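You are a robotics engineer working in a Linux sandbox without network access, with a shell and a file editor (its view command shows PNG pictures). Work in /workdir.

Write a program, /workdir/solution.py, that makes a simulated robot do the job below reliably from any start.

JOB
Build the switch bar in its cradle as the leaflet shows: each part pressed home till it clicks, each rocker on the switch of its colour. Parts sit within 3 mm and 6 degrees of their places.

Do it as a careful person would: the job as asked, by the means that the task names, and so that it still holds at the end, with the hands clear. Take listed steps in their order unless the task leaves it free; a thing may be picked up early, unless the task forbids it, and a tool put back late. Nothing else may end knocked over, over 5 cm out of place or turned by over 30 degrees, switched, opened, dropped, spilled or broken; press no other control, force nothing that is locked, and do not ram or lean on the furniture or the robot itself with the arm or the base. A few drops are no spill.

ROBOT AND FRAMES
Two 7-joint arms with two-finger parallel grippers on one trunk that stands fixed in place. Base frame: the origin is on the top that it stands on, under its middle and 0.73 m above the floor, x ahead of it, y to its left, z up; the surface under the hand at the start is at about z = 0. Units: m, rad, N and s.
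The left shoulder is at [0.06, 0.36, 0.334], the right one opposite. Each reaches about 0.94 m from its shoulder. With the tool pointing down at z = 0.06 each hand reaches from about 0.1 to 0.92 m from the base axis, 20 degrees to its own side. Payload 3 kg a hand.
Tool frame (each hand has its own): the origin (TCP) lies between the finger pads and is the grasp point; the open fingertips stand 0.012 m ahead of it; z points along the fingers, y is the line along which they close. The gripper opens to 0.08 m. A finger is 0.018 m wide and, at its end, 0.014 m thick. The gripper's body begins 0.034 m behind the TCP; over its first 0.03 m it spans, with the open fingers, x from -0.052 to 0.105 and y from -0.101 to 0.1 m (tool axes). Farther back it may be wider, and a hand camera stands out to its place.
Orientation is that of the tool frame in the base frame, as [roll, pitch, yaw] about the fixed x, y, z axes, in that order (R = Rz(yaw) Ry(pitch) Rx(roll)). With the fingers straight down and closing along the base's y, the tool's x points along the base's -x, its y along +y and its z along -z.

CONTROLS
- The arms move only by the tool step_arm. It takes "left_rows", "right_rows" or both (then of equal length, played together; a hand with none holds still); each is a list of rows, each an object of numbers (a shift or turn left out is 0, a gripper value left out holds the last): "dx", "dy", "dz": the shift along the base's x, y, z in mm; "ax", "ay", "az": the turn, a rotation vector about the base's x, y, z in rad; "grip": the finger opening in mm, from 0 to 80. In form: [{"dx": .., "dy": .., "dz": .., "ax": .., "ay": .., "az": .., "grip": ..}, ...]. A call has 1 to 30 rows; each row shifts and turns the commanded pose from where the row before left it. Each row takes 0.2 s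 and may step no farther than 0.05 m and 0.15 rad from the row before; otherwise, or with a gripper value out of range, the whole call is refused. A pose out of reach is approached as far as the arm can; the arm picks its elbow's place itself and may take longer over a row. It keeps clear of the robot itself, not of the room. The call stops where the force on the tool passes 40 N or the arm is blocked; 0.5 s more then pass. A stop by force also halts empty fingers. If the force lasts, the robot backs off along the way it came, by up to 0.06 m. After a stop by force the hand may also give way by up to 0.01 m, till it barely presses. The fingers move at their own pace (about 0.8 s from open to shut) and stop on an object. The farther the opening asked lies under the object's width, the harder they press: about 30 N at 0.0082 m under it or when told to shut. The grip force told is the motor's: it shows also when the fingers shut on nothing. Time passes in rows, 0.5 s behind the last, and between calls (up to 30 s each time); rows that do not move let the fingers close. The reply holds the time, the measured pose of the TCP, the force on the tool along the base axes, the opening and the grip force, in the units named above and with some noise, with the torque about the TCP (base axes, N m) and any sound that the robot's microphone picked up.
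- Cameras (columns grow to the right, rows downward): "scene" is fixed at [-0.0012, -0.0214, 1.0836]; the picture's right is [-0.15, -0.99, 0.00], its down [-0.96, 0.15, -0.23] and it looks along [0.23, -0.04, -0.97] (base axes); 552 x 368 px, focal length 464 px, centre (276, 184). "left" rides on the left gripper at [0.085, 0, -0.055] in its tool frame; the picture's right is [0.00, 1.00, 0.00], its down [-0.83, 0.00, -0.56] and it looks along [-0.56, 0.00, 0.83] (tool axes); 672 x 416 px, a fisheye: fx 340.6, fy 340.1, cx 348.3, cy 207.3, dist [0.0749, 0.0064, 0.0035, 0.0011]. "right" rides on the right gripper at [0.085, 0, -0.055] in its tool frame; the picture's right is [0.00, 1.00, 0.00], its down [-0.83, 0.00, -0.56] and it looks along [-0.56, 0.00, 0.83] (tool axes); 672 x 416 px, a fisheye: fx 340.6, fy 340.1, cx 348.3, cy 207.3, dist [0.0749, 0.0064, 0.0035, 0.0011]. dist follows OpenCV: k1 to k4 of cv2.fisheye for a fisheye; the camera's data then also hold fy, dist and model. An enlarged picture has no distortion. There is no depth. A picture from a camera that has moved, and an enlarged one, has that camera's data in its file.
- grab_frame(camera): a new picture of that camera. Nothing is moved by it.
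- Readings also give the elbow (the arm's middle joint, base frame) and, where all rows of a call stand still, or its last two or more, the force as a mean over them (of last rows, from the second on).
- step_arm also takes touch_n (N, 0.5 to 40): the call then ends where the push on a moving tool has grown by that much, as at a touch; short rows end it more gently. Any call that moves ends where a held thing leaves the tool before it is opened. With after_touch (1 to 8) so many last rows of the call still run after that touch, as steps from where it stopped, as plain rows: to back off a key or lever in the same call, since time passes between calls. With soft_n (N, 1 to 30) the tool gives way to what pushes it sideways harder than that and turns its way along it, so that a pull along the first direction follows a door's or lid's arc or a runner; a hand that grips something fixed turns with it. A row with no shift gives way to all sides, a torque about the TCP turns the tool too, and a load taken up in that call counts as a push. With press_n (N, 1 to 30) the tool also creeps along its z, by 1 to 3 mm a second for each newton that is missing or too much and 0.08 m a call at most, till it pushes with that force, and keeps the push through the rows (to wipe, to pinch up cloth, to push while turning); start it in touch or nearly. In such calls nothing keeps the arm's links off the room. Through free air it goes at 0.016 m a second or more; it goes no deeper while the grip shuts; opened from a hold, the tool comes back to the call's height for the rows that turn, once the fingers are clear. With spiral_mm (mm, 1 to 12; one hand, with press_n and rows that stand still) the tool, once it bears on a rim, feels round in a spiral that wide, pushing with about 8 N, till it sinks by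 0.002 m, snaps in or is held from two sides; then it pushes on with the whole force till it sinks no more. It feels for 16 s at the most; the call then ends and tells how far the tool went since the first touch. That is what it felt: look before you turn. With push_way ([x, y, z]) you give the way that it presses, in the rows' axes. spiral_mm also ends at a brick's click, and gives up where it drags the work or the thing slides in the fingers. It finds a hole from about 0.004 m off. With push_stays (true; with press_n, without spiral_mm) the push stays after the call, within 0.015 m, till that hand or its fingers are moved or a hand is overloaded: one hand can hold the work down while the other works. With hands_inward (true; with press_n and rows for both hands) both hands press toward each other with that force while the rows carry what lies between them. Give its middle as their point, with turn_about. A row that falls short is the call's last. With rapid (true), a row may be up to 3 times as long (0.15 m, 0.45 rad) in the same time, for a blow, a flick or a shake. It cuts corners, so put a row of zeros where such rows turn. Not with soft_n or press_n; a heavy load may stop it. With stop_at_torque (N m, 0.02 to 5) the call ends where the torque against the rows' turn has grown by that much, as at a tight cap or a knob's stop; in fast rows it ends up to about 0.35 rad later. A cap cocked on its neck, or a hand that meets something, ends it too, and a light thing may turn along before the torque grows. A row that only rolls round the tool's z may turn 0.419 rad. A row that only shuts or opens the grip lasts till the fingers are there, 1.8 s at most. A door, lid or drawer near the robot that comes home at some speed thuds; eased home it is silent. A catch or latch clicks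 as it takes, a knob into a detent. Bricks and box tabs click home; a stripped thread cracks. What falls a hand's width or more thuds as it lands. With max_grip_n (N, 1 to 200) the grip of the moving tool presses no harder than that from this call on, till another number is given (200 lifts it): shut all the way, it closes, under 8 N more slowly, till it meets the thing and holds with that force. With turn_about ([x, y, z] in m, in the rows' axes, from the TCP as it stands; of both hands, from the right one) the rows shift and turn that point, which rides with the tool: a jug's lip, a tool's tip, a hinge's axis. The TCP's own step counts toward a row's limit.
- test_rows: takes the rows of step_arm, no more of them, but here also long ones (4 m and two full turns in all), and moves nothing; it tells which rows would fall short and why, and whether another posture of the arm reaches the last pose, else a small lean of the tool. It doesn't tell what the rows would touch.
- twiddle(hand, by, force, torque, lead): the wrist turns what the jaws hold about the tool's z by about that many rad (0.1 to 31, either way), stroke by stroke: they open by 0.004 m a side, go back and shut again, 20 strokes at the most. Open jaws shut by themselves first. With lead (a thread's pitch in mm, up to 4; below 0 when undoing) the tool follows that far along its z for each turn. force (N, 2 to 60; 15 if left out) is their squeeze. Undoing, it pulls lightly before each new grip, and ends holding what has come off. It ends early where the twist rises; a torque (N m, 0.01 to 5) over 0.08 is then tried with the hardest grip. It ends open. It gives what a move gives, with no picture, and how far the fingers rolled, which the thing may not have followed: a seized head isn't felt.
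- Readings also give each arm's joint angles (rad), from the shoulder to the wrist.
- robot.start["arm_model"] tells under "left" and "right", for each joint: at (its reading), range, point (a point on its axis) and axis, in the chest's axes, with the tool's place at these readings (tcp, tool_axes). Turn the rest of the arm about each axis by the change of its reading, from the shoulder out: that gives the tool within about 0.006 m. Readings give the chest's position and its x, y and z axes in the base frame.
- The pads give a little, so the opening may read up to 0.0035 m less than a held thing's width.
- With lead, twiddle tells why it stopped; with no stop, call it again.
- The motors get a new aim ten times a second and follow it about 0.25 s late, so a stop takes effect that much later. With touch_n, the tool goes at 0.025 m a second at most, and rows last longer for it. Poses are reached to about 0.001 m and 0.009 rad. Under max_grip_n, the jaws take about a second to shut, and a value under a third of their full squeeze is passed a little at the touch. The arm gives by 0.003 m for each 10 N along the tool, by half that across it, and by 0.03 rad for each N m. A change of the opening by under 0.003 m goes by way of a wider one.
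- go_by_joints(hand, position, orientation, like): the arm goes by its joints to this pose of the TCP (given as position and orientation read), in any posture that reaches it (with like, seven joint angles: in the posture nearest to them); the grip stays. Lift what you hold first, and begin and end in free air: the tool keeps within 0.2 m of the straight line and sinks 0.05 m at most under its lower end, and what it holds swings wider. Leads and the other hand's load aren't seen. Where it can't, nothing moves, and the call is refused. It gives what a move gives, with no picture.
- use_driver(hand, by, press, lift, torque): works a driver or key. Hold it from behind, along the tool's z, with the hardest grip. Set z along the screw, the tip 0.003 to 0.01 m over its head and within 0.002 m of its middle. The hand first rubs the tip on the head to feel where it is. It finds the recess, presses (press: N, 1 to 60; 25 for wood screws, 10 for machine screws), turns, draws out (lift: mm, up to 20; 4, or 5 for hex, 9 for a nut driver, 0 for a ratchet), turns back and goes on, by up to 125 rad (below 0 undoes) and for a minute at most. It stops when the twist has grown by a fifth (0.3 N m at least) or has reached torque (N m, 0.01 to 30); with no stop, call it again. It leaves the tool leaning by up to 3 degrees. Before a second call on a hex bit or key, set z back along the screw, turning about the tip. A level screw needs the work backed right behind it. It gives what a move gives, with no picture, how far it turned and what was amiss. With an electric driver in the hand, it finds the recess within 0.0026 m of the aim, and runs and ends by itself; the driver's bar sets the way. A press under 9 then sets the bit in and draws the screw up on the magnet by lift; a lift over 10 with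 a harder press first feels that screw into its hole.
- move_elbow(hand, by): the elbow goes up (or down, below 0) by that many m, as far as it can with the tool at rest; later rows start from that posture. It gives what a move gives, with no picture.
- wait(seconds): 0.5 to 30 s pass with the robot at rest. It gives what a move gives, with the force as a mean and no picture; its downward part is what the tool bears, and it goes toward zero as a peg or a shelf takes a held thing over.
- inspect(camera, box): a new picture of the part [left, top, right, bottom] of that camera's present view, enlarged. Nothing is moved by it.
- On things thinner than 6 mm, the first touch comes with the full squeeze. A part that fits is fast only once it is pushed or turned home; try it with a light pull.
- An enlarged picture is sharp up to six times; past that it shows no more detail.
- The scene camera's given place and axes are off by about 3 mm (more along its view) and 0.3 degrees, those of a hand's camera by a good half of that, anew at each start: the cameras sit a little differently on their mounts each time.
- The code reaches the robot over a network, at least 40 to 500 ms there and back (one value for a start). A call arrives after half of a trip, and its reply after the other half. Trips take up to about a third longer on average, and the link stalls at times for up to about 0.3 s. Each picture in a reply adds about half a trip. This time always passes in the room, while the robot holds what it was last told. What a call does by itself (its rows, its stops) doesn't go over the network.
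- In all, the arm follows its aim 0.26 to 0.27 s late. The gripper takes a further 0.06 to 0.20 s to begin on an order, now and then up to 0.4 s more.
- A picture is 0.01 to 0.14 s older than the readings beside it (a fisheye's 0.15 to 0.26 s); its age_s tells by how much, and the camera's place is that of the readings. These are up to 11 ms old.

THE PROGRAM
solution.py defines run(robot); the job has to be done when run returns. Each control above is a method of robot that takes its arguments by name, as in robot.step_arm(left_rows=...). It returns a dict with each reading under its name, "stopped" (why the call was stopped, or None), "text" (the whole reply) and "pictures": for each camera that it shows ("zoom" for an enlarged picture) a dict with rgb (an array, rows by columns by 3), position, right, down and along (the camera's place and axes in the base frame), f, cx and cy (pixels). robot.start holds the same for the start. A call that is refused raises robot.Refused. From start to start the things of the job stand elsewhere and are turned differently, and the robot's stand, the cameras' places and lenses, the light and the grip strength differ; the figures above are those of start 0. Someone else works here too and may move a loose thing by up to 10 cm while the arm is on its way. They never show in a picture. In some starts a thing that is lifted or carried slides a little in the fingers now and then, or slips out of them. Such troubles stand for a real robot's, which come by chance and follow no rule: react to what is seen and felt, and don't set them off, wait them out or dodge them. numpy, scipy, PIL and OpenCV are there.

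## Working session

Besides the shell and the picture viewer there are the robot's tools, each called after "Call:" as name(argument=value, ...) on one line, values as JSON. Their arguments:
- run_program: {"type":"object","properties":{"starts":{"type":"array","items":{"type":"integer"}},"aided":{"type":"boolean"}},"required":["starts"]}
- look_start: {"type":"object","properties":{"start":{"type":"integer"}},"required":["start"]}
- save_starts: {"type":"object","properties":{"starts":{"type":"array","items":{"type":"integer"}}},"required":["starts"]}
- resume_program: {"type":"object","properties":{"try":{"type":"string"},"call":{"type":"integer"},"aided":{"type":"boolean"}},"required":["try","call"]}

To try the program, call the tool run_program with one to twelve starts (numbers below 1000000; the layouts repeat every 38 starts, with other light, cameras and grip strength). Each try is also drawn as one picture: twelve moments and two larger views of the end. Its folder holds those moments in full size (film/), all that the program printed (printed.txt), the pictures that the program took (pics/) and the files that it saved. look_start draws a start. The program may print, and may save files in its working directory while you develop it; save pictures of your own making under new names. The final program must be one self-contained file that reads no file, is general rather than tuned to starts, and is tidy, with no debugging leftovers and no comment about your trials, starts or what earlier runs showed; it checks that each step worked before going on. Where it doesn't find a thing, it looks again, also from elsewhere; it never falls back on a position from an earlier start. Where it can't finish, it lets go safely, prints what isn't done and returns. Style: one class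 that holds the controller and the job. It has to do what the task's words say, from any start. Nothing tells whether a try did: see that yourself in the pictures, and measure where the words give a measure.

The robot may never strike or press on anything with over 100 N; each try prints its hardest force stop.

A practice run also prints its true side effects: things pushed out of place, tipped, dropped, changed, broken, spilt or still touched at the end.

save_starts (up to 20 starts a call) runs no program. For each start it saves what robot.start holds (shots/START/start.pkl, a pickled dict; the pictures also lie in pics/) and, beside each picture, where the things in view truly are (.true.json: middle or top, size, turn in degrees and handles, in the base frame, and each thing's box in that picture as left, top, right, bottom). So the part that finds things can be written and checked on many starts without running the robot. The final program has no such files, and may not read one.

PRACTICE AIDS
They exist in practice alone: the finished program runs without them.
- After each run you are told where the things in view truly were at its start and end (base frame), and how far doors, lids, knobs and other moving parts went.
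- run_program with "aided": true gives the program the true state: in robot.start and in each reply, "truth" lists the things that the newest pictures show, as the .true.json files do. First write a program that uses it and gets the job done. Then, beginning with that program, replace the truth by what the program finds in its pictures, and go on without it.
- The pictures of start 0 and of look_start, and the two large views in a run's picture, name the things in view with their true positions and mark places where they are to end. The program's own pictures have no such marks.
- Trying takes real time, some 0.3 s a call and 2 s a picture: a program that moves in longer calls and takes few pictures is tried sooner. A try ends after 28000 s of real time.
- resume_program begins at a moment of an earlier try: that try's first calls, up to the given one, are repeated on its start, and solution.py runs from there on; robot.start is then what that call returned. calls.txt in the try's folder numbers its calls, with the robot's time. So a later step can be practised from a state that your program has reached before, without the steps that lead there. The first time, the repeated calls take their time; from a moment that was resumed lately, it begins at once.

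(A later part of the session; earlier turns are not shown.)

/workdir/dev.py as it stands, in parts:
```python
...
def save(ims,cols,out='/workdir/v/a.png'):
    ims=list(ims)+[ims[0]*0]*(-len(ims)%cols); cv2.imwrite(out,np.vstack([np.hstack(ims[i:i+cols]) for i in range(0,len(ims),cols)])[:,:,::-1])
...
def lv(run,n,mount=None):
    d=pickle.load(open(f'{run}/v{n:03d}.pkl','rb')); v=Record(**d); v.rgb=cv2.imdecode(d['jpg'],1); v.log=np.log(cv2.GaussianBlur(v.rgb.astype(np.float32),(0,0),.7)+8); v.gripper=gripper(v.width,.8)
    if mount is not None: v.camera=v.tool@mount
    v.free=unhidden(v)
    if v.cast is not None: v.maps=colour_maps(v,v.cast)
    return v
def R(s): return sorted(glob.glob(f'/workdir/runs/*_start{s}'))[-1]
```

Call:
run_program(starts=[1,5,6,7,8,9,10,13,14,15,17,20], aided=true)

```text
start 1: the program did not end by itself; ended at 94 s after 33 calls; force stops 0; side effects: none; picture: runs/026_start1/film.png
truly, at the start (base frame, m): grey back box middle [0.403, -0.006, 0.013], turned -93.0 degrees; red terminal strip middle [0.346, -0.298, 0.008], turned -111.0 degrees; blue terminal strip middle [0.174, -0.267, 0.008], turned 111.0 degrees; black grid middle [0.49, 0.1, 0.015], turned -90.0 degrees; black pilot module middle [0.294, 0.16, 0.014], turned -24.0 degrees; red switch module middle [0.354, 0.23, 0.013], turned 160.0 degrees; blue switch module middle [0.12, 0.195, 0.013], turned -86.0 degrees; grey dimmer module middle [0.203, 0.117, 0.014], turned 115.0 degrees; white outlet module middle [0.428, 0.202, 0.011], turned 88.0 degrees; white outlet module middle [0.377, 0.15, 0.011], turned 123.0 degrees; white face plate middle [0.49, -0.12, 0.015], turned -90.0 degrees; orange lens middle [0.196, -0.16, 0.007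], turned -84.0 degrees; red rocker middle [0.367, -0.221, 0.006], turned 169.0 degrees; blue rocker middle [0.121, -0.02, 0.006], turned 90.0 degrees; cream dimmer knob middle [0.196, 0.061, 0.008], turned 82.0 degrees; switch bar leaflet middle [0.645, -0.023, 0.133], turned -91.0 degrees
truly, at the end (base frame, m): grey back box middle [0.403, -0.006, 0.013], turned -93.0 degrees; red terminal strip middle [0.346, -0.298, 0.008], turned -111.0 degrees; blue terminal strip middle [0.174, -0.267, 0.008], turned 111.0 degrees; black grid middle [0.49, 0.1, 0.015], turned -90.0 degrees; black pilot module middle [0.294, 0.16, 0.014], turned -24.0 degrees; red switch module middle [0.354, 0.23, 0.013], turned 160.0 degrees; blue switch module middle [0.12, 0.195, 0.013], turned -86.0 degrees; grey dimmer module middle [0.203, 0.117, 0.014], turned 115.0 degrees; white outlet module middle [0.428, 0.202, 0.011], turned 88.0 degrees; white outlet module middle [0.377, 0.15, 0.011], turned 123.0 degrees; white face plate middle [0.49, -0.12, 0.015], turned -90.0 degrees; orange lens middle [0.196, -0.16, 0.007], turned -84.0 degrees; red rocker middle [0.367, -0.221, 0.006], turned 169.0 degrees; blue rocker middle [0.121, -0.02, 0.006], turned 90.0 degrees; cream dimmer knob middle [0.196, 0.061, 0.008], turned 82.0 degrees; frame rest middle [0.49, -0.01, 0.005], turned -90.0 degrees

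start 5: the program ran to its end; ended at 295 s after 93 calls; force stops 0; side effects: none; picture: runs/026_start5/film.png
truly, at the start (base frame, m): grey back box middle [0.405, -0.052, 0.013], turned 98.0 degrees; red terminal strip middle [0.279, -0.318, 0.008], turned 9.0 degrees; blue terminal strip middle [0.306, -0.194, 0.008], turned -116.0 degrees; black grid middle [0.492, 0.085, 0.015], turned -90.0 degrees; black pilot module middle [0.252, 0.241, 0.014], turned 136.0 degrees; red switch module middle [0.33, 0.157, 0.013], turned 154.0 degrees; blue switch module middle [0.447, 0.224, 0.013], turned -108.0 degrees; grey dimmer module middle [0.383, 0.075, 0.014], turned 22.0 degrees; white outlet module middle [0.505, 0.238, 0.011], turned 118.0 degrees; white outlet module middle [0.201, 0.147, 0.011], turned -19.0 degrees; white face plate middle [0.493, -0.135, 0.015], turned -90.0 degrees; orange lens middle [0.221, -0.274, 0.007], turned 169.0 degrees; red rocker middle [0.342, -0.271, 0.006], turned 37.0 degrees; blue rocker middle [0.433, -0.254, 0.006], turned 169.0 degrees; switch bar leaflet middle [0.641, -0.008, 0.133], turned -91.0 degrees; clear fuse guard middle [0.48, 0.47, 0.011], turned -90.0 degrees
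truly, at the end (base frame, m): grey back box middle [0.457, -0.034, 0.027], turned -174.0 degrees; red terminal strip middle [0.279, -0.318, 0.008], turned 9.0 degrees; blue terminal strip middle [0.306, -0.194, 0.008], turned -116.0 degrees; black grid middle [0.492, 0.086, 0.015], turned -90.0 degrees; black pilot module middle [0.252, 0.241, 0.014], turned 136.0 degrees; red switch module middle [0.33, 0.157, 0.013], turned 154.0 degrees; blue switch module middle [0.447, 0.224, 0.013], turned -108.0 degrees; grey dimmer module middle [0.383, 0.075, 0.014], turned 22.0 degrees; white outlet module middle [0.505, 0.238, 0.011], turned 118.0 degrees; white face plate middle [0.493, -0.135, 0.015], turned -90.0 degrees; orange lens middle [0.221, -0.274, 0.007], turned 169.0 degrees; red rocker middle [0.342, -0.271, 0.006], turned 37.0 degrees; blue rocker middle [0.433, -0.254, 0.006], turned 169.0 degrees; yellow bulb middle [0.435, 0.61, 0.041], turned -90.0 degrees; wooden lamp base middle [0.305, 0.57, 0.017], turned -90.0 degrees; nightlight middle [0.268, -0.629, 0.01], turned -93.0 degrees
Not fitted: back box, red strip, blue strip, grid, pilot, red switch, blue switch, dimmer, first outlet, second outlet, face plate, lens, red rocker, blue rocker, knob
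back box:spiral back box:spiral back box:nothome back box:lost back box:FAIL

start 6: the program ran to its end; ended at 1044 s after 437 calls; force stops 0; side effects: none; picture: runs/026_start6/film.png
truly, at the start (base frame, m): grey back box middle [0.386, -0.064, 0.013], turned -90.0 degrees; red terminal strip middle [0.366, -0.291, 0.008], turned 46.0 degrees; blue terminal strip middle [0.218, -0.013, 0.008], turned -106.0 degrees; black grid middle [0.486, 0.062, 0.015], turned -89.0 degrees; black pilot module middle [0.311, 0.11, 0.014], turned -160.0 degrees; red switch module middle [0.214, -0.111, 0.013], turned 26.0 degrees; blue switch module middle [0.198, 0.083, 0.013], turned 141.0 degrees; grey dimmer module middle [0.07, 0.106, 0.014], turned 119.0 degrees; white outlet module middle [0.463, 0.259, 0.011], turned -85.0 degrees; white outlet module middle [0.314, 0.17, 0.011], turned -154.0 degrees; white face plate middle [0.492, -0.157, 0.015], turned -89.0 degrees; orange lens middle [0.437, -0.342, 0.007], turned 76.0 degrees; red rocker middle [0.148, -0.018, 0.006], turned -7.0 degrees; blue rocker middle [0.144, -0.118, 0.006], turned 29.0 degrees; cream dimmer knob middle [0.39, -0.187, 0.008], turned 71.0 degrees; switch bar leaflet middle [0.65, -0.07, 0.133], turned -90.0 degrees
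truly, at the end (base frame, m): grey back box middle [0.296, -0.06, 0.021], turned -90.0 degrees; red terminal strip middle [0.296, -0.02, 0.019], turned 90.0 degrees; blue terminal strip middle [0.296, -0.1, 0.019], turned -90.0 degrees; black grid middle [0.296, -0.06, 0.034], turned -90.0 degrees; black pilot module middle [0.296, 0.0, 0.043], turned 90.0 degrees; red switch module middle [0.296, -0.024, 0.042], turned -89.0 degrees; blue switch module middle [0.296, -0.048, 0.042], turned -90.0 degrees; grey dimmer module middle [0.296, -0.072, 0.043], turned 90.0 degrees; white outlet module middle [0.296, -0.12, 0.04], turned -89.0 degrees; white outlet module middle [0.296, -0.096, 0.04], turned -90.0 degrees; white face plate middle [0.296, -0.06, 0.043], turned -90.0 degrees; orange lens middle [0.296, 0.0, 0.057], turned 165.0 degrees; red rocker middle [0.296, -0.024, 0.056], turned -90.0 degrees; blue rocker middle [0.296, -0.048, 0.056], turned -90.0 degrees; cream dimmer knob middle [0.296, -0.072, 0.058], turned -18.0 degrees; frame rest middle [0.489, -0.048, 0.005], turned -89.0 degrees
The switch bar is built.
blue strip:miss blue strip:gone grid:reach pilot:reach red switch:reach blue switch:reach dimmer:reach first outlet:reach first outlet:reach first outlet:reach first outlet:reach first outlet:reach first outlet:reach second outlet:reach second outlet:reach second outlet:reach second outlet:reach face plate:reach face plate:reach face plate:reach face plate:reach blue rocker:reach blue rocker:reach blue rocker:reach blue rocker:reach blue rocker:reach blue rocker:reach blue rocker:reach blue rocker:reach blue rocker:reach knob:reach knob:reach

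start 7: the program ran to its end; ended at 906 s after 346 calls; force stops 0; side effects: none; picture: runs/026_start7/film.png
truly, at the start (base frame, m): grey back box middle [0.163, -0.06, 0.013], turned -174.0 degrees; red terminal strip middle [0.251, -0.185, 0.008], turned -20.0 degrees; blue terminal strip middle [0.372, 0.074, 0.008], turned 101.0 degrees; black grid middle [0.49, 0.1, 0.015], turned -90.0 degrees; black pilot module middle [0.116, 0.083, 0.014], turned 0.0 degrees; red switch module middle [0.42, 0.18, 0.013], turned 59.0 degrees; blue switch module middle [0.216, 0.007, 0.013], turned 103.0 degrees; grey dimmer module middle [0.348, -0.135, 0.014], turned 8.0 degrees; white outlet module middle [0.469, 0.256, 0.011], turned 32.0 degrees; white outlet module middle [0.193, 0.058, 0.011], turned 173.0 degrees; white face plate middle [0.49, -0.12, 0.015], turned -90.0 degrees; orange lens middle [0.273, -0.273, 0.007], turned -3.0 degrees; red rocker middle [0.336, -0.271, 0.006], turned -60.0 degrees; blue rocker middle [0.408, -0.053, 0.006], turned -28.0 degrees; cream dimmer knob middle [0.42, -0.136, 0.008], turned -29.0 degrees; switch bar leaflet middle [0.643, -0.026, 0.133], turned -89.0 degrees
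truly, at the end (base frame, m): grey back box middle [0.295, -0.01, 0.021], turned -90.0 degrees; blue terminal strip middle [0.295, -0.05, 0.019], turned -90.0 degrees; black grid middle [0.295, -0.01, 0.034], turned -90.0 degrees; black pilot module middle [0.295, 0.05, 0.043], turned -90.0 degrees; red switch module middle [0.295, 0.026, 0.042], turned 90.0 degrees; blue switch module middle [0.295, 0.002, 0.042], turned 90.0 degrees; grey dimmer module middle [0.295, -0.022, 0.043], turned -90.0 degrees; white outlet module middle [0.295, -0.07, 0.04], turned -90.0 degrees; white outlet module middle [0.295, -0.046, 0.04], turned -90.0 degrees; white face plate middle [0.295, -0.01, 0.043], turned -90.0 degrees; orange lens middle [0.295, 0.05, 0.057], turned -93.0 degrees; red rocker middle [0.295, 0.026, 0.056], turned 90.0 degrees; blue rocker middle [0.295, 0.002, 0.056], turned -90.0 degrees; cream dimmer knob middle [0.295, -0.022, 0.058], turned -119.0 degrees; yellow bulb middle [0.435, 0.61, 0.041], turned -90.0 degrees; wooden lamp base middle [0.305, 0.57, 0.017], turned -90.0 degrees
The switch bar is built.
blue strip:slid2 blue rocker:slid5 blue rocker:spiral blue rocker:nothome

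start 8: the program ran to its end; ended at 704 s after 335 calls; force stops 0; side effects: none; picture: runs/026_start8/film.png
truly, at the start (base frame, m): grey back box middle [0.398, 0.001, 0.013], turned -92.0 degrees; red terminal strip middle [0.312, -0.283, 0.008], turned -58.0 degrees; blue terminal strip middle [0.37, -0.365, 0.008], turned 171.0 degrees; black grid middle [0.491, 0.091, 0.015], turned -92.0 degrees; black pilot module middle [0.49, 0.291, 0.014], turned 163.0 degrees; red switch module middle [0.199, -0.022, 0.013], turned 145.0 degrees; blue switch module middle [0.201, -0.082, 0.013], turned 53.0 degrees; grey dimmer module middle [0.203, 0.157, 0.014], turned -172.0 degrees; white outlet module middle [0.387, 0.155, 0.011], turned 91.0 degrees; white outlet module middle [0.14, 0.137, 0.011], turned 2.0 degrees; white face plate middle [0.483, -0.128, 0.015], turned -92.0 degrees; orange lens middle [0.411, -0.136, 0.007], turned 157.0 degrees; red rocker middle [0.391, -0.189, 0.006], turned -129.0 degrees; blue rocker middle [0.304, -0.182, 0.006], turned -90.0 degrees; cream dimmer knob middle [0.145, -0.129, 0.008], turned -39.0 degrees; switch bar leaflet middle [0.639, 0.001, 0.133], turned -91.0 degrees
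truly, at the end (base frame, m): grey back box middle [0.295, -0.01, 0.021], turned -90.0 degrees; red terminal strip middle [0.295, 0.03, 0.019], turned 90.0 degrees; blue terminal strip middle [0.295, -0.05, 0.019], turned -90.0 degrees; black grid middle [0.295, -0.01, 0.034], turned -90.0 degrees; black pilot module middle [0.295, 0.05, 0.043], turned -90.0 degrees; red switch module middle [0.295, 0.026, 0.042], turned -90.0 degrees; blue switch module middle [0.295, 0.002, 0.042], turned -90.0 degrees; grey dimmer module middle [0.295, -0.022, 0.043], turned 90.0 degrees; white outlet module middle [0.295, -0.046, 0.04], turned 90.0 degrees; white outlet module middle [0.295, -0.07, 0.04], turned -90.0 degrees; white face plate middle [0.295, -0.01, 0.044], turned -90.0 degrees; orange lens middle [0.295, 0.05, 0.057], turned 67.0 degrees; red rocker middle [0.295, 0.026, 0.056], turned -90.0 degrees; blue rocker middle [0.295, 0.002, 0.056], turned -90.0 degrees; cream dimmer knob middle [0.295, -0.022, 0.058], turned -144.0 degrees; yellow bulb middle [0.435, 0.61, 0.041], turned -90.0 degrees
The switch bar is built.
blue strip:slid2 pilot:miss pilot:gone

start 9: the program ran to its end; ended at 979 s after 365 calls; force stops 0; side effects: none; picture: runs/026_start9/film.png
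truly, at the start (base frame, m): grey back box middle [0.401, -0.187, 0.013], turned -89.0 degrees; red terminal strip middle [0.127, -0.094, 0.008], turned -131.0 degrees; blue terminal strip middle [0.173, -0.199, 0.008], turned 133.0 degrees; black grid middle [0.49, 0.0, 0.015], turned -90.0 degrees; black pilot module middle [0.402, 0.007, 0.014], turned 59.0 degrees; red switch module middle [0.111, 0.006, 0.013], turned -49.0 degrees; blue switch module middle [0.47, 0.123, 0.013], turned 55.0 degrees; grey dimmer module middle [0.464, 0.233, 0.014], turned -155.0 degrees; white outlet module middle [0.387, 0.144, 0.011], turned 54.0 degrees; white outlet module middle [0.393, -0.06, 0.011], turned -42.0 degrees; white face plate middle [0.49, -0.22, 0.015], turned -90.0 degrees; orange lens middle [0.204, -0.34, 0.007], turned 71.0 degrees; red rocker middle [0.329, -0.322, 0.006], turned 139.0 degrees; blue rocker middle [0.191, -0.053, 0.006], turned 100.0 degrees; cream dimmer knob middle [0.473, -0.413, 0.008], turned 85.0 degrees; switch bar leaflet middle [0.644, -0.089, 0.133], turned -89.0 degrees
truly, at the end (base frame, m): grey back box middle [0.296, -0.11, 0.021], turned -90.0 degrees; black grid middle [0.296, -0.11, 0.034], turned -90.0 degrees; black pilot module middle [0.296, -0.05, 0.043], turned 90.0 degrees; red switch module middle [0.296, -0.074, 0.042], turned -90.0 degrees; blue switch module middle [0.296, -0.098, 0.042], turned 90.0 degrees; grey dimmer module middle [0.296, -0.122, 0.043], turned 90.0 degrees; white outlet module middle [0.296, -0.17, 0.04], turned 90.0 degrees; white outlet module middle [0.296, -0.146, 0.04], turned 90.0 degrees; white face plate middle [0.296, -0.11, 0.043], turned -90.0 degrees; orange lens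 middle [0.204, -0.34, 0.007], turned 71.0 degrees; red rocker middle [0.296, -0.074, 0.056], turned 90.0 degrees; blue rocker middle [0.296, -0.098, 0.056], turned -90.0 degrees; cream dimmer knob middle [0.296, -0.122, 0.058], turned 101.0 degrees; yellow bulb middle [0.435, 0.51, 0.041], turned -90.0 degrees; bulb stand middle [0.435, 0.57, 0.01], turned -90.0 degrees; wooden lamp base middle [0.305, 0.47, 0.017], turned -90.0 degrees
Not fitted: lens
blue strip:reloc lens:noplan lens:FAIL

start 10: the program ran to its end; ended at 874 s after 352 calls; force stops 0; side effects: none; picture: runs/026_start10/film.png
truly, at the start (base frame, m): grey back box middle [0.385, 0.048, 0.013], turned -90.0 degrees; red terminal strip middle [0.155, -0.131, 0.008], turned -178.0 degrees; blue terminal strip middle [0.4, -0.199, 0.008], turned -8.0 degrees; black grid middle [0.485, 0.075, 0.015], turned -89.0 degrees; black pilot module middle [0.377, 0.181, 0.014], turned 148.0 degrees; red switch module middle [0.391, -0.129, 0.013], turned 100.0 degrees; blue switch module middle [0.224, -0.01, 0.013], turned 61.0 degrees; grey dimmer module middle [0.301, 0.222, 0.014], turned -167.0 degrees; white outlet module middle [0.163, -0.035, 0.011], turned -75.0 degrees; white face plate middle [0.49, -0.145, 0.015], turned -89.0 degrees; orange lens middle [0.274, -0.271, 0.007], turned 52.0 degrees; red rocker middle [0.377, -0.341, 0.006], turned 93.0 degrees; blue rocker middle [0.524, -0.305, 0.006], turned 153.0 degrees; cream dimmer knob middle [0.466, -0.347, 0.008], turned -177.0 degrees; switch bar leaflet middle [0.642, -0.013, 0.133], turned -89.0 degrees; brass lamp shell middle [0.405, 0.295, 0.013], turned -90.0 degrees
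truly, at the end (base frame, m): grey back box middle [0.296, -0.01, 0.021], turned -90.0 degrees; blue terminal strip middle [0.296, -0.05, 0.019], turned 90.0 degrees; black grid middle [0.296, -0.01, 0.034], turned -90.0 degrees; black pilot module middle [0.296, 0.05, 0.043], turned -90.0 degrees; red switch module middle [0.296, 0.026, 0.042], turned -90.0 degrees; blue switch module middle [0.296, 0.002, 0.042], turned -90.0 degrees; grey dimmer module middle [0.296, -0.022, 0.043], turned 90.0 degrees; white outlet module middle [0.295, -0.046, 0.04], turned 90.0 degrees; white outlet module middle [0.296, -0.07, 0.04], turned 90.0 degrees; white face plate middle [0.296, -0.01, 0.043], turned -90.0 degrees; orange lens middle [0.296, 0.05, 0.057], turned -69.0 degrees; red rocker middle [0.296, 0.026, 0.056], turned 91.0 degrees; blue rocker middle [0.296, 0.002, 0.056], turned 91.0 degrees; cream dimmer knob middle [0.296, -0.022, 0.058], turned -86.0 degrees; yellow bulb middle [0.435, 0.61, 0.041], turned -90.0 degrees; wooden lamp base middle [0.305, 0.57, 0.017], turned -90.0 degrees
The switch bar is built.
blue rocker:reloc

start 13: the program ran to its end; ended at 884 s after 365 calls; force stops 0; side effects: none; picture: runs/026_start13/film.png
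truly, at the start (base frame, m): grey back box middle [0.397, 0.053, 0.013], turned -87.0 degrees; red terminal strip middle [0.485, -0.24, 0.008], turned 11.0 degrees; blue terminal strip middle [0.157, 0.101, 0.008], turned 171.0 degrees; black grid middle [0.492, 0.161, 0.015], turned -90.0 degrees; black pilot module middle [0.232, 0.049, 0.014], turned 171.0 degrees; red switch module middle [0.147, 0.005, 0.013], turned 160.0 degrees; blue switch module middle [0.515, 0.313, 0.013], turned 43.0 degrees; grey dimmer module middle [0.418, 0.245, 0.014], turned 86.0 degrees; white outlet module middle [0.163, 0.296, 0.011], turned -135.0 degrees; white outlet module middle [0.367, 0.174, 0.011], turned 94.0 degrees; white face plate middle [0.493, -0.059, 0.015], turned -90.0 degrees; orange lens middle [0.227, -0.271, 0.007], turned -159.0 degrees; red rocker middle [0.205, -0.019, 0.006], turned 55.0 degrees; blue rocker middle [0.212, -0.192, 0.006], turned 62.0 degrees; cream dimmer knob middle [0.389, -0.168, 0.008], turned 85.0 degrees; switch bar leaflet middle [0.645, -0.061, 0.133], turned -91.0 degrees
truly, at the end (base frame, m): grey back box middle [0.296, 0.04, 0.021], turned -90.0 degrees; red terminal strip middle [0.296, 0.08, 0.019], turned 90.0 degrees; blue terminal strip middle [0.296, 0.0, 0.019], turned 90.0 degrees; black grid middle [0.296, 0.04, 0.034], turned -90.0 degrees; black pilot module middle [0.297, 0.1, 0.043], turned 90.0 degrees; red switch module middle [0.296, 0.076, 0.042], turned 90.0 degrees; blue switch module middle [0.296, 0.052, 0.042], turned -91.0 degrees; grey dimmer module middle [0.296, 0.028, 0.043], turned -90.0 degrees; white outlet module middle [0.163, 0.296, 0.011], turned -135.0 degrees; white outlet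 module middle [0.295, -0.02, 0.04], turned -91.0 degrees; white face plate middle [0.296, 0.04, 0.043], turned 89.0 degrees; orange lens middle [0.297, 0.1, 0.057], turned 66.0 degrees; red rocker middle [0.296, 0.076, 0.056], turned -90.0 degrees; blue rocker middle [0.296, 0.052, 0.056], turned -90.0 degrees; cream dimmer knob middle [0.296, 0.028, 0.058], turned -6.0 degrees; yellow bulb middle [0.435, 0.66, 0.041], turned -90.0 degrees
Not fitted: first outlet
first outlet:noplan first outlet:FAIL

start 14: the program ran to its end; ended at 1190 s after 419 calls; force stops 0; side effects: none; picture: runs/026_start14/film.png
truly, at the start (base frame, m): grey back box middle [0.398, -0.108, 0.013], turned -82.0 degrees; red terminal strip middle [0.413, -0.309, 0.008], turned -147.0 degrees; blue terminal strip middle [0.471, -0.452, 0.008], turned -165.0 degrees; black grid middle [0.49, 0.0, 0.015], turned -90.0 degrees; black pilot module middle [0.435, 0.113, 0.014], turned 2.0 degrees; red switch module middle [0.208, -0.122, 0.013], turned -48.0 degrees; blue switch module middle [0.236, 0.103, 0.013], turned 116.0 degrees; grey dimmer module middle [0.204, -0.051, 0.014], turned -161.0 degrees; white outlet module middle [0.315, 0.065, 0.011], turned -31.0 degrees; white outlet module middle [0.396, 0.028, 0.011], turned -55.0 degrees; white face plate middle [0.49, -0.22, 0.015], turned -90.0 degrees; orange lens middle [0.355, -0.246, 0.007], turned -34.0 degrees; red rocker middle [0.131, -0.104, 0.006], turned -169.0 degrees; blue rocker middle [0.19, -0.37, 0.006], turned 17.0 degrees; cream dimmer knob middle [0.282, -0.266, 0.008], turned -98.0 degrees; switch bar leaflet middle [0.635, -0.101, 0.133], turned -90.0 degrees
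truly, at the end (base frame, m): grey back box middle [0.295, -0.11, 0.021], turned -90.0 degrees; black grid middle [0.295, -0.11, 0.034], turned -90.0 degrees; black pilot module middle [0.295, -0.05, 0.043], turned -90.0 degrees; red switch module middle [0.296, -0.074, 0.042], turned 90.0 degrees; blue switch module middle [0.295, -0.098, 0.042], turned -90.0 degrees; grey dimmer module middle [0.295, -0.122, 0.043], turned 90.0 degrees; white outlet module middle [0.296, -0.146, 0.04], turned 90.0 degrees; white outlet module middle [0.296, -0.17, 0.04], turned 90.0 degrees; white face plate middle [0.295, -0.11, 0.043], turned -90.0 degrees; orange lens middle [0.295, -0.05, 0.057], turned -119.0 degrees; red rocker middle [0.296, -0.074, 0.056], turned 90.0 degrees; blue rocker middle [0.295, -0.098, 0.056], turned 91.0 degrees; cream dimmer knob middle [0.295, -0.121, 0.058], turned 111.0 degrees; yellow bulb middle [0.435, 0.51, 0.041], turned -90.0 degrees; bulb stand middle [0.435, 0.57, 0.01], turned -90.0 degrees; wooden lamp base middle [0.305, 0.47, 0.017], turned -90.0 degrees
The switch bar is built.
red strip:slid4 pilot:gone red switch:slid3 first outlet:reach second outlet:DROP(t8 d182 left41 z86) second outlet:gone second outlet:slid2 blue rocker:reloc blue rocker:DROP(t8 d72 left258 z54) blue rocker:reloc

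start 15: the program ran to its end; ended at 576 s after 325 calls; force stops 0; side effects: none; picture: runs/026_start15/film.png
truly, at the start (base frame, m): grey back box middle [0.395, 0.023, 0.013], turned -84.0 degrees; red terminal strip middle [0.515, -0.281, 0.008], turned -164.0 degrees; blue terminal strip middle [0.211, -0.052, 0.008], turned -154.0 degrees; black grid middle [0.484, 0.077, 0.015], turned -89.0 degrees; black pilot module middle [0.378, 0.17, 0.014], turned -128.0 degrees; red switch module middle [0.14, 0.061, 0.013], turned -44.0 degrees; blue switch module middle [0.166, 0.166, 0.013], turned -68.0 degrees; grey dimmer module middle [0.17, 0.243, 0.014], turned 136.0 degrees; white outlet module middle [0.467, 0.236, 0.011], turned -120.0 degrees; white outlet module middle [0.254, 0.225, 0.011], turned -106.0 degrees; white face plate middle [0.488, -0.143, 0.015], turned -89.0 degrees; orange lens middle [0.41, -0.188, 0.007], turned 123.0 degrees; red rocker middle [0.465, -0.367, 0.006], turned 42.0 degrees; blue rocker middle [0.37, -0.147, 0.006], turned 103.0 degrees; cream dimmer knob middle [0.266, -0.229, 0.008], turned -86.0 degrees; brass lamp shell middle [0.405, 0.295, 0.013], turned -90.0 degrees
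truly, at the end (base frame, m): grey back box middle [0.296, -0.01, 0.021], turned -90.0 degrees; red terminal strip middle [0.296, 0.03, 0.019], turned -90.0 degrees; black grid middle [0.296, -0.01, 0.034], turned -90.0 degrees; black pilot module middle [0.296, 0.05, 0.043], turned 90.0 degrees; red switch module middle [0.296, 0.026, 0.042], turned -90.0 degrees; blue switch module middle [0.296, 0.002, 0.042], turned -90.0 degrees; grey dimmer module middle [0.295, -0.022, 0.043], turned 90.0 degrees; white outlet module middle [0.296, -0.046, 0.04], turned -90.0 degrees; white outlet module middle [0.296, -0.07, 0.04], turned -90.0 degrees; white face plate middle [0.296, -0.01, 0.043], turned -90.0 degrees; orange lens middle [0.296, 0.049, 0.057], turned 34.0 degrees; red rocker middle [0.296, 0.026, 0.056], turned 90.0 degrees; blue rocker middle [0.296, 0.002, 0.056], turned 89.0 degrees; cream dimmer knob middle [0.295, -0.022, 0.058], turned 155.0 degrees; yellow bulb middle [0.435, 0.61, 0.041], turned -90.0 degrees; wooden lamp base middle [0.305, 0.57, 0.017], turned -90.0 degrees
The switch bar is built.
blue switch:DROP(t3 d0 left208 z46)

start 17: the program crashed; ended at 1303 s after 444 calls; force stops 0; side effects: sb lens is still touched; picture: runs/026_start17/film.png
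truly, at the start (base frame, m): grey back box middle [0.399, -0.149, 0.013], turned -91.0 degrees; red terminal strip middle [0.324, -0.33, 0.008], turned 73.0 degrees; blue terminal strip middle [0.185, -0.055, 0.008], turned -65.0 degrees; black grid middle [0.485, -0.023, 0.015], turned -92.0 degrees; black pilot module middle [0.513, 0.205, 0.014], turned 111.0 degrees; red switch module middle [0.223, 0.028, 0.013], turned -10.0 degrees; blue switch module middle [0.156, -0.144, 0.013], turned 151.0 degrees; grey dimmer module middle [0.133, 0.159, 0.014], turned 115.0 degrees; white outlet module middle [0.404, 0.111, 0.011], turned 68.0 degrees; white outlet module middle [0.305, 0.107, 0.011], turned 56.0 degrees; white face plate middle [0.479, -0.243, 0.015], turned -92.0 degrees; orange lens middle [0.287, -0.422, 0.007], turned -32.0 degrees; red rocker middle [0.212, -0.327, 0.006], turned -60.0 degrees; blue rocker middle [0.444, -0.455, 0.006], turned -125.0 degrees; cream dimmer knob middle [0.175, -0.201, 0.008], turned -78.0 degrees; switch bar leaflet middle [0.645, -0.096, 0.133], turned -89.0 degrees
truly, at the end (base frame, m): grey back box middle [0.296, -0.109, 0.021], turned -90.0 degrees; red terminal strip middle [0.296, -0.069, 0.019], turned 90.0 degrees; black grid middle [0.296, -0.109, 0.034], turned -90.0 degrees; black pilot module middle [0.434, 0.273, 0.014], turned 7.0 degrees; red switch module middle [0.296, -0.073, 0.042], turned -90.0 degrees; blue switch module middle [0.296, -0.097, 0.042], turned -90.0 degrees; grey dimmer module middle [0.296, -0.121, 0.043], turned 90.0 degrees; white outlet module middle [0.296, -0.169, 0.04], turned 90.0 degrees; white outlet module middle [0.296, -0.145, 0.04], turned -90.0 degrees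; white face plate middle [0.296, -0.109, 0.043], turned -90.0 degrees; orange lens middle [0.361, -0.34, 0.007], turned -7.0 degrees; red rocker middle [0.212, -0.327, 0.006], turned -60.0 degrees; blue rocker middle [0.444, -0.455, 0.006], turned -125.0 degrees; cream dimmer knob middle [0.175, -0.201, 0.008], turned -78.0 degrees; frame rest middle [0.482, -0.133, 0.005], turned -92.0 degrees; yellow bulb middle [0.435, 0.51, 0.041], turned -90.0 degrees
pilot:reach pilot:miss pilot:FAIL blue switch:reloc lens:DROP(t8 d78 left311 z59) lens:nothome lens:nothome lens:nothome
time

start 20: the program ran to its end; ended at 894 s after 340 calls; force stops 1, the hardest at 40 N; side effects: none; picture: runs/026_start20/film.png
truly, at the start (base frame, m): grey back box middle [0.395, 0.073, 0.013], turned -96.0 degrees; blue terminal strip middle [0.4, -0.108, 0.008], turned 59.0 degrees; black grid middle [0.481, 0.164, 0.015], turned -89.0 degrees; black pilot module middle [0.334, 0.266, 0.014], turned -115.0 degrees; red switch module middle [0.491, 0.348, 0.013], turned -45.0 degrees; blue switch module middle [0.179, 0.083, 0.013], turned 78.0 degrees; grey dimmer module middle [0.245, 0.248, 0.014], turned -153.0 degrees; white outlet module middle [0.389, 0.29, 0.011], turned -11.0 degrees; white outlet module middle [0.106, 0.098, 0.011], turned 146.0 degrees; white face plate middle [0.485, -0.056, 0.015], turned -89.0 degrees; orange lens middle [0.208, 0.021, 0.007], turned -99.0 degrees; red rocker middle [0.313, -0.082, 0.006], turned -55.0 degrees; blue rocker middle [0.38, -0.206, 0.006], turned 45.0 degrees; cream dimmer knob middle [0.188, 0.133, 0.008], turned -37.0 degrees; switch bar leaflet middle [0.636, 0.09, 0.133], turned -90.0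 degrees; brass lamp shell middle [0.405, 0.395, 0.013], turned -90.0 degrees
truly, at the end (base frame, m): grey back box middle [0.296, 0.091, 0.021], turned -90.0 degrees; blue terminal strip middle [0.296, 0.051, 0.019], turned -90.0 degrees; black grid middle [0.296, 0.091, 0.034], turned -90.0 degrees; black pilot module middle [0.295, 0.151, 0.043], turned 90.0 degrees; red switch module middle [0.295, 0.127, 0.042], turned -90.0 degrees; blue switch module middle [0.296, 0.103, 0.042], turned 90.0 degrees; grey dimmer module middle [0.296, 0.079, 0.043], turned 91.0 degrees; white outlet module middle [0.296, 0.055, 0.04], turned -90.0 degrees; white outlet module middle [0.296, 0.031, 0.04], turned 90.0 degrees; white face plate middle [0.296, 0.091, 0.043], turned -90.0 degrees; orange lens middle [0.295, 0.151, 0.057], turned 171.0 degrees; red rocker middle [0.295, 0.127, 0.056], turned -90.0 degrees; blue rocker middle [0.296, 0.103, 0.056], turned 90.0 degrees; cream dimmer knob middle [0.296, 0.079, 0.058], turned 23.0 degrees; yellow bulb middle [0.435, 0.71, 0.041], turned -90.0 degrees; timer middle [0.266, -0.61, 0.011], turned -88.0 degrees
The switch bar is built.
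first outlet:reach knob:miss
```

```bash
cd /workdir; ls -la --time-style=full-iso runs/026_start*/log.txt | awk '{print $7,$9}'; tail -8 runs/026_start1/log.txt | cut -c1-200; cat runs/026_start1/printed.txt | tail; tail -5 runs/026_start1/calls.txt; echo; cut -c1-200 runs/026_start5/log.txt | head -60
```

```text
03:02:42.350364408 runs/026_start1/log.txt
03:24:09.142425987 runs/026_start10/log.txt
03:24:14.286426233 runs/026_start13/log.txt
03:29:28.490441269 runs/026_start14/log.txt
03:15:58.770402520 runs/026_start15/log.txt
03:32:39.238450397 runs/026_start17/log.txt
03:22:52.774422332 runs/026_start20/log.txt
03:09:05.142382726 runs/026_start5/log.txt
03:27:38.062435985 runs/026_start6/log.txt
03:25:14.954429136 runs/026_start7/log.txt
03:17:39.726407351 runs/026_start8/log.txt
03:25:29.342429825 runs/026_start9/log.txt
cal left True [ 0.2  1.1 -1.2  0.1 -0.   0. ] cradle [295.3  -9.8] -89.86
cal right True [ 1.1  0.7 -0.4  0.2  0.3  0.4] cradle [294.9  -9.9] -90.17
== back box t 72.7
29 68.9 s step_arm
30 69.2 s inspect
31 72.7 s step_arm
32 72.9 s inspect
33 93.3 s test_rows

cal left True [-1.8 -1.   1.7  0.   0.2  0. ] cradle [295.1  -9.9] -90.04
cal right True [-0.2  1.  -2.8  0.   0.1  0.2] cradle [295.   -9.7] -90.1
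== back box t 64.4
 plan t=94.6 left seats=True cost 2 pitch 0 roll 0 w56 open 68 at [405.4 -52.1   0. ] tests 2 cpu 0
 hover v15 True [0.5 0.4 0.  0.  0.  0.1]
 take True w 55.8 [ 1.3  0.3  1.   0.1 -0.  -0. ]
 grip v16 [-1.4 -0.1 -1.  -0.1  0.   0.2] bias [ 0.  -0.  -0.2  0.3  1.4  0.6]
 slid v17 [ 0.2  0.1  0.1 -0.  -1.   0.4] w 55.8
    {'touch_n': 5} 5 True [-0.1 -1.1 15.8  0.1  0.2 -0.1] F [-0.1, -0.4, -0.8] 
    {'touch_n': 12} 20 False [-0.3 -0.3  3.1  0.1  0.6 -0.6] F [-0.9, 0.5, 1.9] 
 slid v18 [ 0.5 -0.1 -0.5  0.3  0.2 -0.3] w 55.4
    {'touch_n': 5} 4 True [ 0.1 -0.9 15.6 -0.  -0.2  0.3] F [0.0, 0.9, -0.6] 
    {'touch_n': 12} 20 False [-0.4  0.7  3.4  0.4  0.2  0.3] F [0.5, 0.1, 1.7] 
   ! 156.4 ['the left tool went since the first touch: [0.0015, 0.0014, 0.0]']
    {'press_n': 12, 'spiral_mm': 3} 3 True [-1.7  2.5  3.2  0.3  0.1 -0. ] F [-4.6, 4.5, 10.5] 
  ## EVENT spiral
 slid v19 [ 0.4 -0.1 -0.3 -0.  -0.5 -0.1] w 55.7
    {'touch_n': 5} 3 True [-0.2  0.4 15.6 -0.5 -0.1  0.3] F [-0.4, 0.8, -2.1] 
    {'touch_n': 12} 20 False [0.2 2.1 3.5 0.2 0.3 0.4] F [0.1, 0.2, 0.2] 
   ! 185.4 ['the left tool went since the first touch: [-0.0018, -0.0004, 0.0003]']
    {'press_n': 12, 'spiral_mm': 3} 3 True [ 0.4 -0.1  3.9  0.2  0.8  1.9] F [4.8, -1.4, 9.0] 
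  ## EVENT spiral
 home False
  ## EVENT nothome
 find v30 False [400.9 -39.7  81.7] 
   truth {'name': 'grey back box', 'centre': [0.457, -0.034, 0.027], 'size': [0.174, 0.056, 0.026], 'yaw': -174.0, 'tilt': 27, 'foot_top_z': [0.0, 0.054]}
  ## EVENT lost
  ## EVENT FAIL
```

```bash
cd /workdir && free -m; cat /sys/fs/cgroup/memory.max /sys/fs/cgroup/memory.peak /sys/fs/cgroup/memory.events 2>/dev/null; dmesg 2>/dev/null | tail -3; cut -c1-200 runs/026_start14/log.txt | sed -n '/== second outlet/,/== face/p;/== blue rocker/,/== knob/p'; cut -c1-200 runs/026_start15/log.txt | grep -A8 "left the tool";  cut -c1-200 runs/026_start17/log.txt | sed -n '/== pilot/,/== red sw/p' | head -70
```

```text
               total        used        free      shared  buff/cache   available
Mem:            3984         352        3118          13         740        3632
Swap:              0           0           0
== second outlet t 594.9
 plan t=594.9 left seats=True cost 0 pitch 0 roll 0 w36 open 48 at [396.5  27.9   0. ] tests 4 cpu 0
 hover v53 True [1.2 0.5 0.  0.  0.  1.1]
 take True w 35.0 [ 0.1  0.  -0.7  0.1  0.1  0.1]
 grip v54 [ 0.1  0.   0.7 -0.1 -0.1 -0. ] bias [-0.6 -0.  -0.   0.   2.  -0. ]
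   ! 627.7 ['stopped in row 10 (left hand): the held thing left the tool; the commanded pose is now the measured one']
  ## EVENT DROP(t8 d182 left41 z86)
 find v55 True [ 317.8 -136.2   85.9] [379.7 -36.9   0.    0.    0.  138.1]
   truth {'name': 'white outlet module', 'centre': [0.295, -0.146, 0.04], 'size': [0.022, 0.036, 0.021], 'yaw': 90.0, 'tilt': 1, 'foot_top_z': [0.029, 0.05]}
   truth {'name': 'white outlet module', 'centre': [0.38, -0.037, 0.011], 'size': [0.022, 0.036, 0.021], 'yaw': -41.0, 'tilt': 0, 'foot_top_z': [0.0, 0.021]}
 plan t=639.8 right seats=True cost 0 pitch 8 roll 0 w36 open 48 at [379.7 -36.9   0. ] tests 2 cpu 0
 hover v56 False [ 0. -0.  0.  0.  0. -0.]
  ## EVENT gone
 find v57 True [379.7 -36.9   0. ] [431.5 -26.4   0.    0.    0.  141.1]
   truth {'name': 'white outlet module', 'centre': [0.295, -0.146, 0.04], 'size': [0.022, 0.036, 0.021], 'yaw': 90.0, 'tilt': 1, 'foot_top_z': [0.029, 0.05]}
   truth {'name': 'white outlet module', 'centre': [0.431, -0.026, 0.011], 'size': [0.022, 0.036, 0.021], 'yaw': -41.0, 'tilt': 0, 'foot_top_z': [0.0, 0.021]}
 plan t=656.5 right seats=True cost 0 pitch 8 roll 0 w36 open 48 at [431.5 -26.4   0. ] tests 2 cpu 0
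 hover v58 True [ 1.3  0.3  0.   0.   0.  -1.6]
 take True w 35.0 [-0.9  0.7  0.1  0.   0.   0. ]
 grip v59 [ 1.   0.2 -0.1 -0.  -0.  -0. ] bias [-0.3  0.  -0.2  0.1  2.2 -0. ]
 slid v60 [ 0.1  0.   2.2 -0.  -0.3 -0.1] w 35.0
  ## EVENT slid2
    {'touch_n': 5} 5 True [-0.   0.4 15.5 -0.1  0.3  0. ] F [0.5, 0.4, 1.1] 
   ! 700.2 ['heard: snap']
    {'touch_n': 16} 20 False [ 0.3  1.2  0.5 -0.  -0.1  0.2] F [-0.3, -0.1, 1.6] click
    {'press_n': 13} 4 True [ 0.4  1.3  0.4 -0.  -0.2  0.2] F [-0.4, -0.4, 13.2] click
 home True
 bar v61 [-0.14, 0.67, 0.09] 0.70
== face plate t 710.9
== blue rocker t 879.1
 plan t=905.8 left seats=False cost 26 pitch 45 roll 0 w28 open 40 at [ 189.8 -370.7    0. ] tests 26 cpu 2
  ## EVENT reloc
 hover v74 True [-0.9  0.8  0.   0.   0.   0.1]
 take True w 27.3 [-0.1 -0.3  0.7  0.2 -0.1 -0.1]
 grip v75 [-0.2  0.  -1.  -0.   0.1 -0. ] bias [ 0.9  0.  -0.3  0.  -2.2  0. ]
   ! 951.1 ['stopped in row 9 (left hand): the held thing left the tool; the commanded pose is now the measured one']
  ## EVENT DROP(t8 d72 left258 z54)
 find v76 True [ 269.5 -355.4   53.9] [ 211.4 -369.6    0.     0.     0.    27.8]
   truth {'name': 'blue rocker', 'centre': [0.212, -0.369, 0.006], 'size': [0.019, 0.028, 0.011], 'yaw': 27.0, 'tilt': 0, 'foot_top_z': [0.0, 0.011]}
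 plan t=973.8 left seats=False cost 21 pitch -26 roll 0 w28 open 40 at [ 211.4 -369.6    0. ] tests 17 cpu 2
  ## EVENT reloc
 hover v77 True [ 0.2  0.1  0.   0.   0.  -0.6]
 take True w 27.5 [ 0.1 -0.5 -0.3  0.1 -0.   0.1]
 grip v78 [ 0.5  0.  -0.  -0.1  0.   0. ] bias [ 0.2  0.   0.1  0.  -0.2 -0. ]
 find v79 True [ 359.8 -336.1   66.8] [ 360.4 -341.2    0.     0.     0.    90.2]
   truth {'name': 'blue rocker', 'centre': [0.36, -0.341, 0.006], 'size': [0.019, 0.028, 0.011], 'yaw': 90.0, 'tilt': 0, 'foot_top_z': [0.0, 0.011]}
 plan t=1055.9 right seats=True cost 1 pitch 0 roll 0 w28 open 40 at [ 360.4 -341.2    0. ] tests 2 cpu 0
 hover v80 True [-0.1  0.3  0.   0.   0.  -0. ]
 take True w 27.4 [-0.4  1.3  0.1 -0.1  0.2 -0.2]
 grip v81 [ 0.8  0.1 -0.1  0.1 -0.2 -0. ] bias [ 0.8  0.1 -0.6  0.4 -0.9 -0.1]
 slid v82 [-0.1  0.   0.2  0.1  0.4 -0. ] w 27.4
    {'touch_n': 5} 3 True [-0.6  1.3 16.3  0.2 -0.   0.1] F [0.5, 0.3, 0.3] 
   ! 1095.9 ['heard: snap']
    {'touch_n': 7} 20 False [-0.2  1.   0.1  0.2  0.1  0.1] F [0.8, 0.2, -1.2] click
    {'press_n': 13} 4 True [ 0.   0.4 -0.4  0.1  0.1 -0. ] F [-2.2, -1.0, 9.4] click
 home True
 bar v83 [0.29, 0.88, 0.29] 0.74
== knob t 1107.0
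   ! 285.1 ['stopped in row 6 (right hand): the held thing left the tool; the commanded pose is now the measured one']
  ## EVENT DROP(t3 d0 left208 z46)
 find v41 True [166.4 165.3  46.4] [175.  169.8   0.    0.    0.  112.1]
   truth {'name': 'blue switch module', 'centre': [0.176, 0.169, 0.013], 'size': [0.022, 0.036, 0.026], 'yaw': -68.0, 'tilt': 0, 'foot_top_z': [0.0, 0.026]}
 plan t=299.1 right seats=True cost 2 pitch 0 roll 0 w36 open 48 at [175.  169.8   0. ] tests 2 cpu 0
 hover v42 True [-1.2 -1.2  0.   0.   0.  -0.1]
 take True w 35.2 [-0.2 -0.   0.  -0.1  0.  -0. ]
 grip v43 [ 0.2 -0.1 -0.   0.1 -0.   0. ] bias [-0.  -0.  -0.1 -0.2  0.9  0. ]
 slid v44 [ 0.  -0.  -0.1  0.1  0.5 -0. ] w 35.2
== pilot t 307.3
 plan t=315.3 left seats=True cost 4 pitch 16 roll 0 w36 open 48 at [511.9 205.3   0. ] tests 2 cpu 0
 hover v31 True [ 0.  -0.7  0.   0.   0.  -0.2]
 take True w 35.1 [-0.4  0.7 -0.1 -0.   0.  -0. ]
 grip v32 [ 0.1 -0.   0.   0.  -0.   0.1] bias [ 0.1 -0.  -0.1 -0.1 -0.3  0.1]
   ! 351.3 ['left hand out of reach, approached as far as the arm can: row 26 (row 26: joint 1, 7 at its end (1 is at the shoulder); short by 0.01 m and 0.087 rad)']
  ## EVENT reach
 find v33 True [461.9 280.8  99.4] [434.8 272.1   0.    0.    0.    3.3]
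   truth {'name': 'black pilot module', 'centre': [0.434, 0.273, 0.014], 'size': [0.022, 0.036, 0.027], 'yaw': 7.0, 'tilt': 158, 'foot_top_z': [-0.006, 0.033]}
 plan t=369.4 left seats=True cost 0 pitch 0 roll 0 w36 open 48 at [434.8 272.1   0. ] tests 2 cpu 0
 hover v34 True [ 0.1  1.2  0.   0.   0.  10.4]
 take False w 48.2 [  0.7   0.3 -52.1  -0.1   0.1   0. ]
  ## EVENT miss
 plan t=396.3 left seats=True cost 12 pitch 0 roll 0 w36 open 48 at [434.8 273.3   0. ] tests 2 cpu 0
 hover v35 True [ 1.6  1.3  0.   0.   0.  20.7]
 plan t=401.7 left seats=True cost 0 pitch 0 roll 0 w36 open 48 at [436.1 274.9   0. ] tests 2 cpu 0
 hover v36 True [ 1.3 -2.5  0.   0.   0.  -6.2]
 plan t=409.9 left seats=True cost 0 pitch 0 roll 0 w36 open 48 at [438.6 273.5   0. ] tests 2 cpu 0
 hover v37 True [ -3.7   0.2   0.    0.    0.  -12.7]
 plan t=417.2 left seats=True cost 12 pitch 0 roll 0 w36 open 48 at [435.3 272.    0. ] tests 2 cpu 0
 hover v38 True [ 1.7  2.6  0.   0.   0.  23.4]
 plan t=424.7 left seats=True cost 0 pitch 0 roll 0 w36 open 48 at [436.2 274.9   0. ] tests 2 cpu 0
 hover v39 True [ 0.9 -2.3 -0.   0.   0.  -9.9]
 plan t=433.2 left seats=True cost 0 pitch 0 roll 0 w36 open 48 at [438.3 273.7  -0. ] tests 2 cpu 0
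 hover v40 True [-3.2  1.3  0.   0.   0.  -9.3]
 plan t=440.9 left seats=True cost 12 pitch 0 roll 0 w36 open 48 at [434.9 273.2  -0. ] tests 2 cpu 0
 hover v41 True [3.2 0.3 0.  0.  0.  9.9]
 plan t=448.4 left seats=True cost 0 pitch 0 roll 0 w36 open 48 at [437.9 274.6   0. ] tests 2 cpu 0
 hover v42 True [ -3.2   0.    0.    0.    0.  -14. ]
 plan t=456.2 left seats=True cost 12 pitch 0 roll 0 w36 open 48 at [435.1 273.1   0. ] tests 2 cpu 0
 hover v43 True [ 1.6  1.4  0.   0.   0.  23.3]
 plan t=463.7 left seats=True cost 0 pitch 0 roll 0 w36 open 48 at [436.2 274.8   0. ] tests 2 cpu 0
 hover v44 True [  1.1  -2.3   0.    0.    0.  -10. ]
 plan t=471.7 left seats=True cost 0 pitch 0 roll 0 w36 open 48 at [438.5 273.7   0. ] tests 2 cpu 0
 hover v45 True [ -3.6   0.5   0.    0.    0.  -10.5]
 plan t=479.4 left seats=True cost 12 pitch 0 roll 0 w36 open 48 at [435.1 272.5   0. ] tests 2 cpu 0
 hover v46 True [ 1.8  1.8  0.   0.   0.  19.8]
  ## EVENT FAIL
== red switch t 486.8
```

```bash
cd /workdir && cat > t7.py <<'E'
from dev import *
ims=[]
for a in sys.argv[1:]:
    s,n=a.split(':'); r=R(s) if '_' not in s else 'runs/'+s
    for k in n.split(','):
        v=lv(r,int(k)); im=cv2.resize(((v.rgb/255.)**.7*255).astype(np.uint8),(450,450),interpolation=cv2.INTER_AREA); cv2.putText(im,f'{s}:{k}',(5,15),0,.5,(255,255,0)); ims.append(im)
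save(ims,3)
E
python t7.py 5:7,12,15,17,18,19
```

```text
(no output)
```

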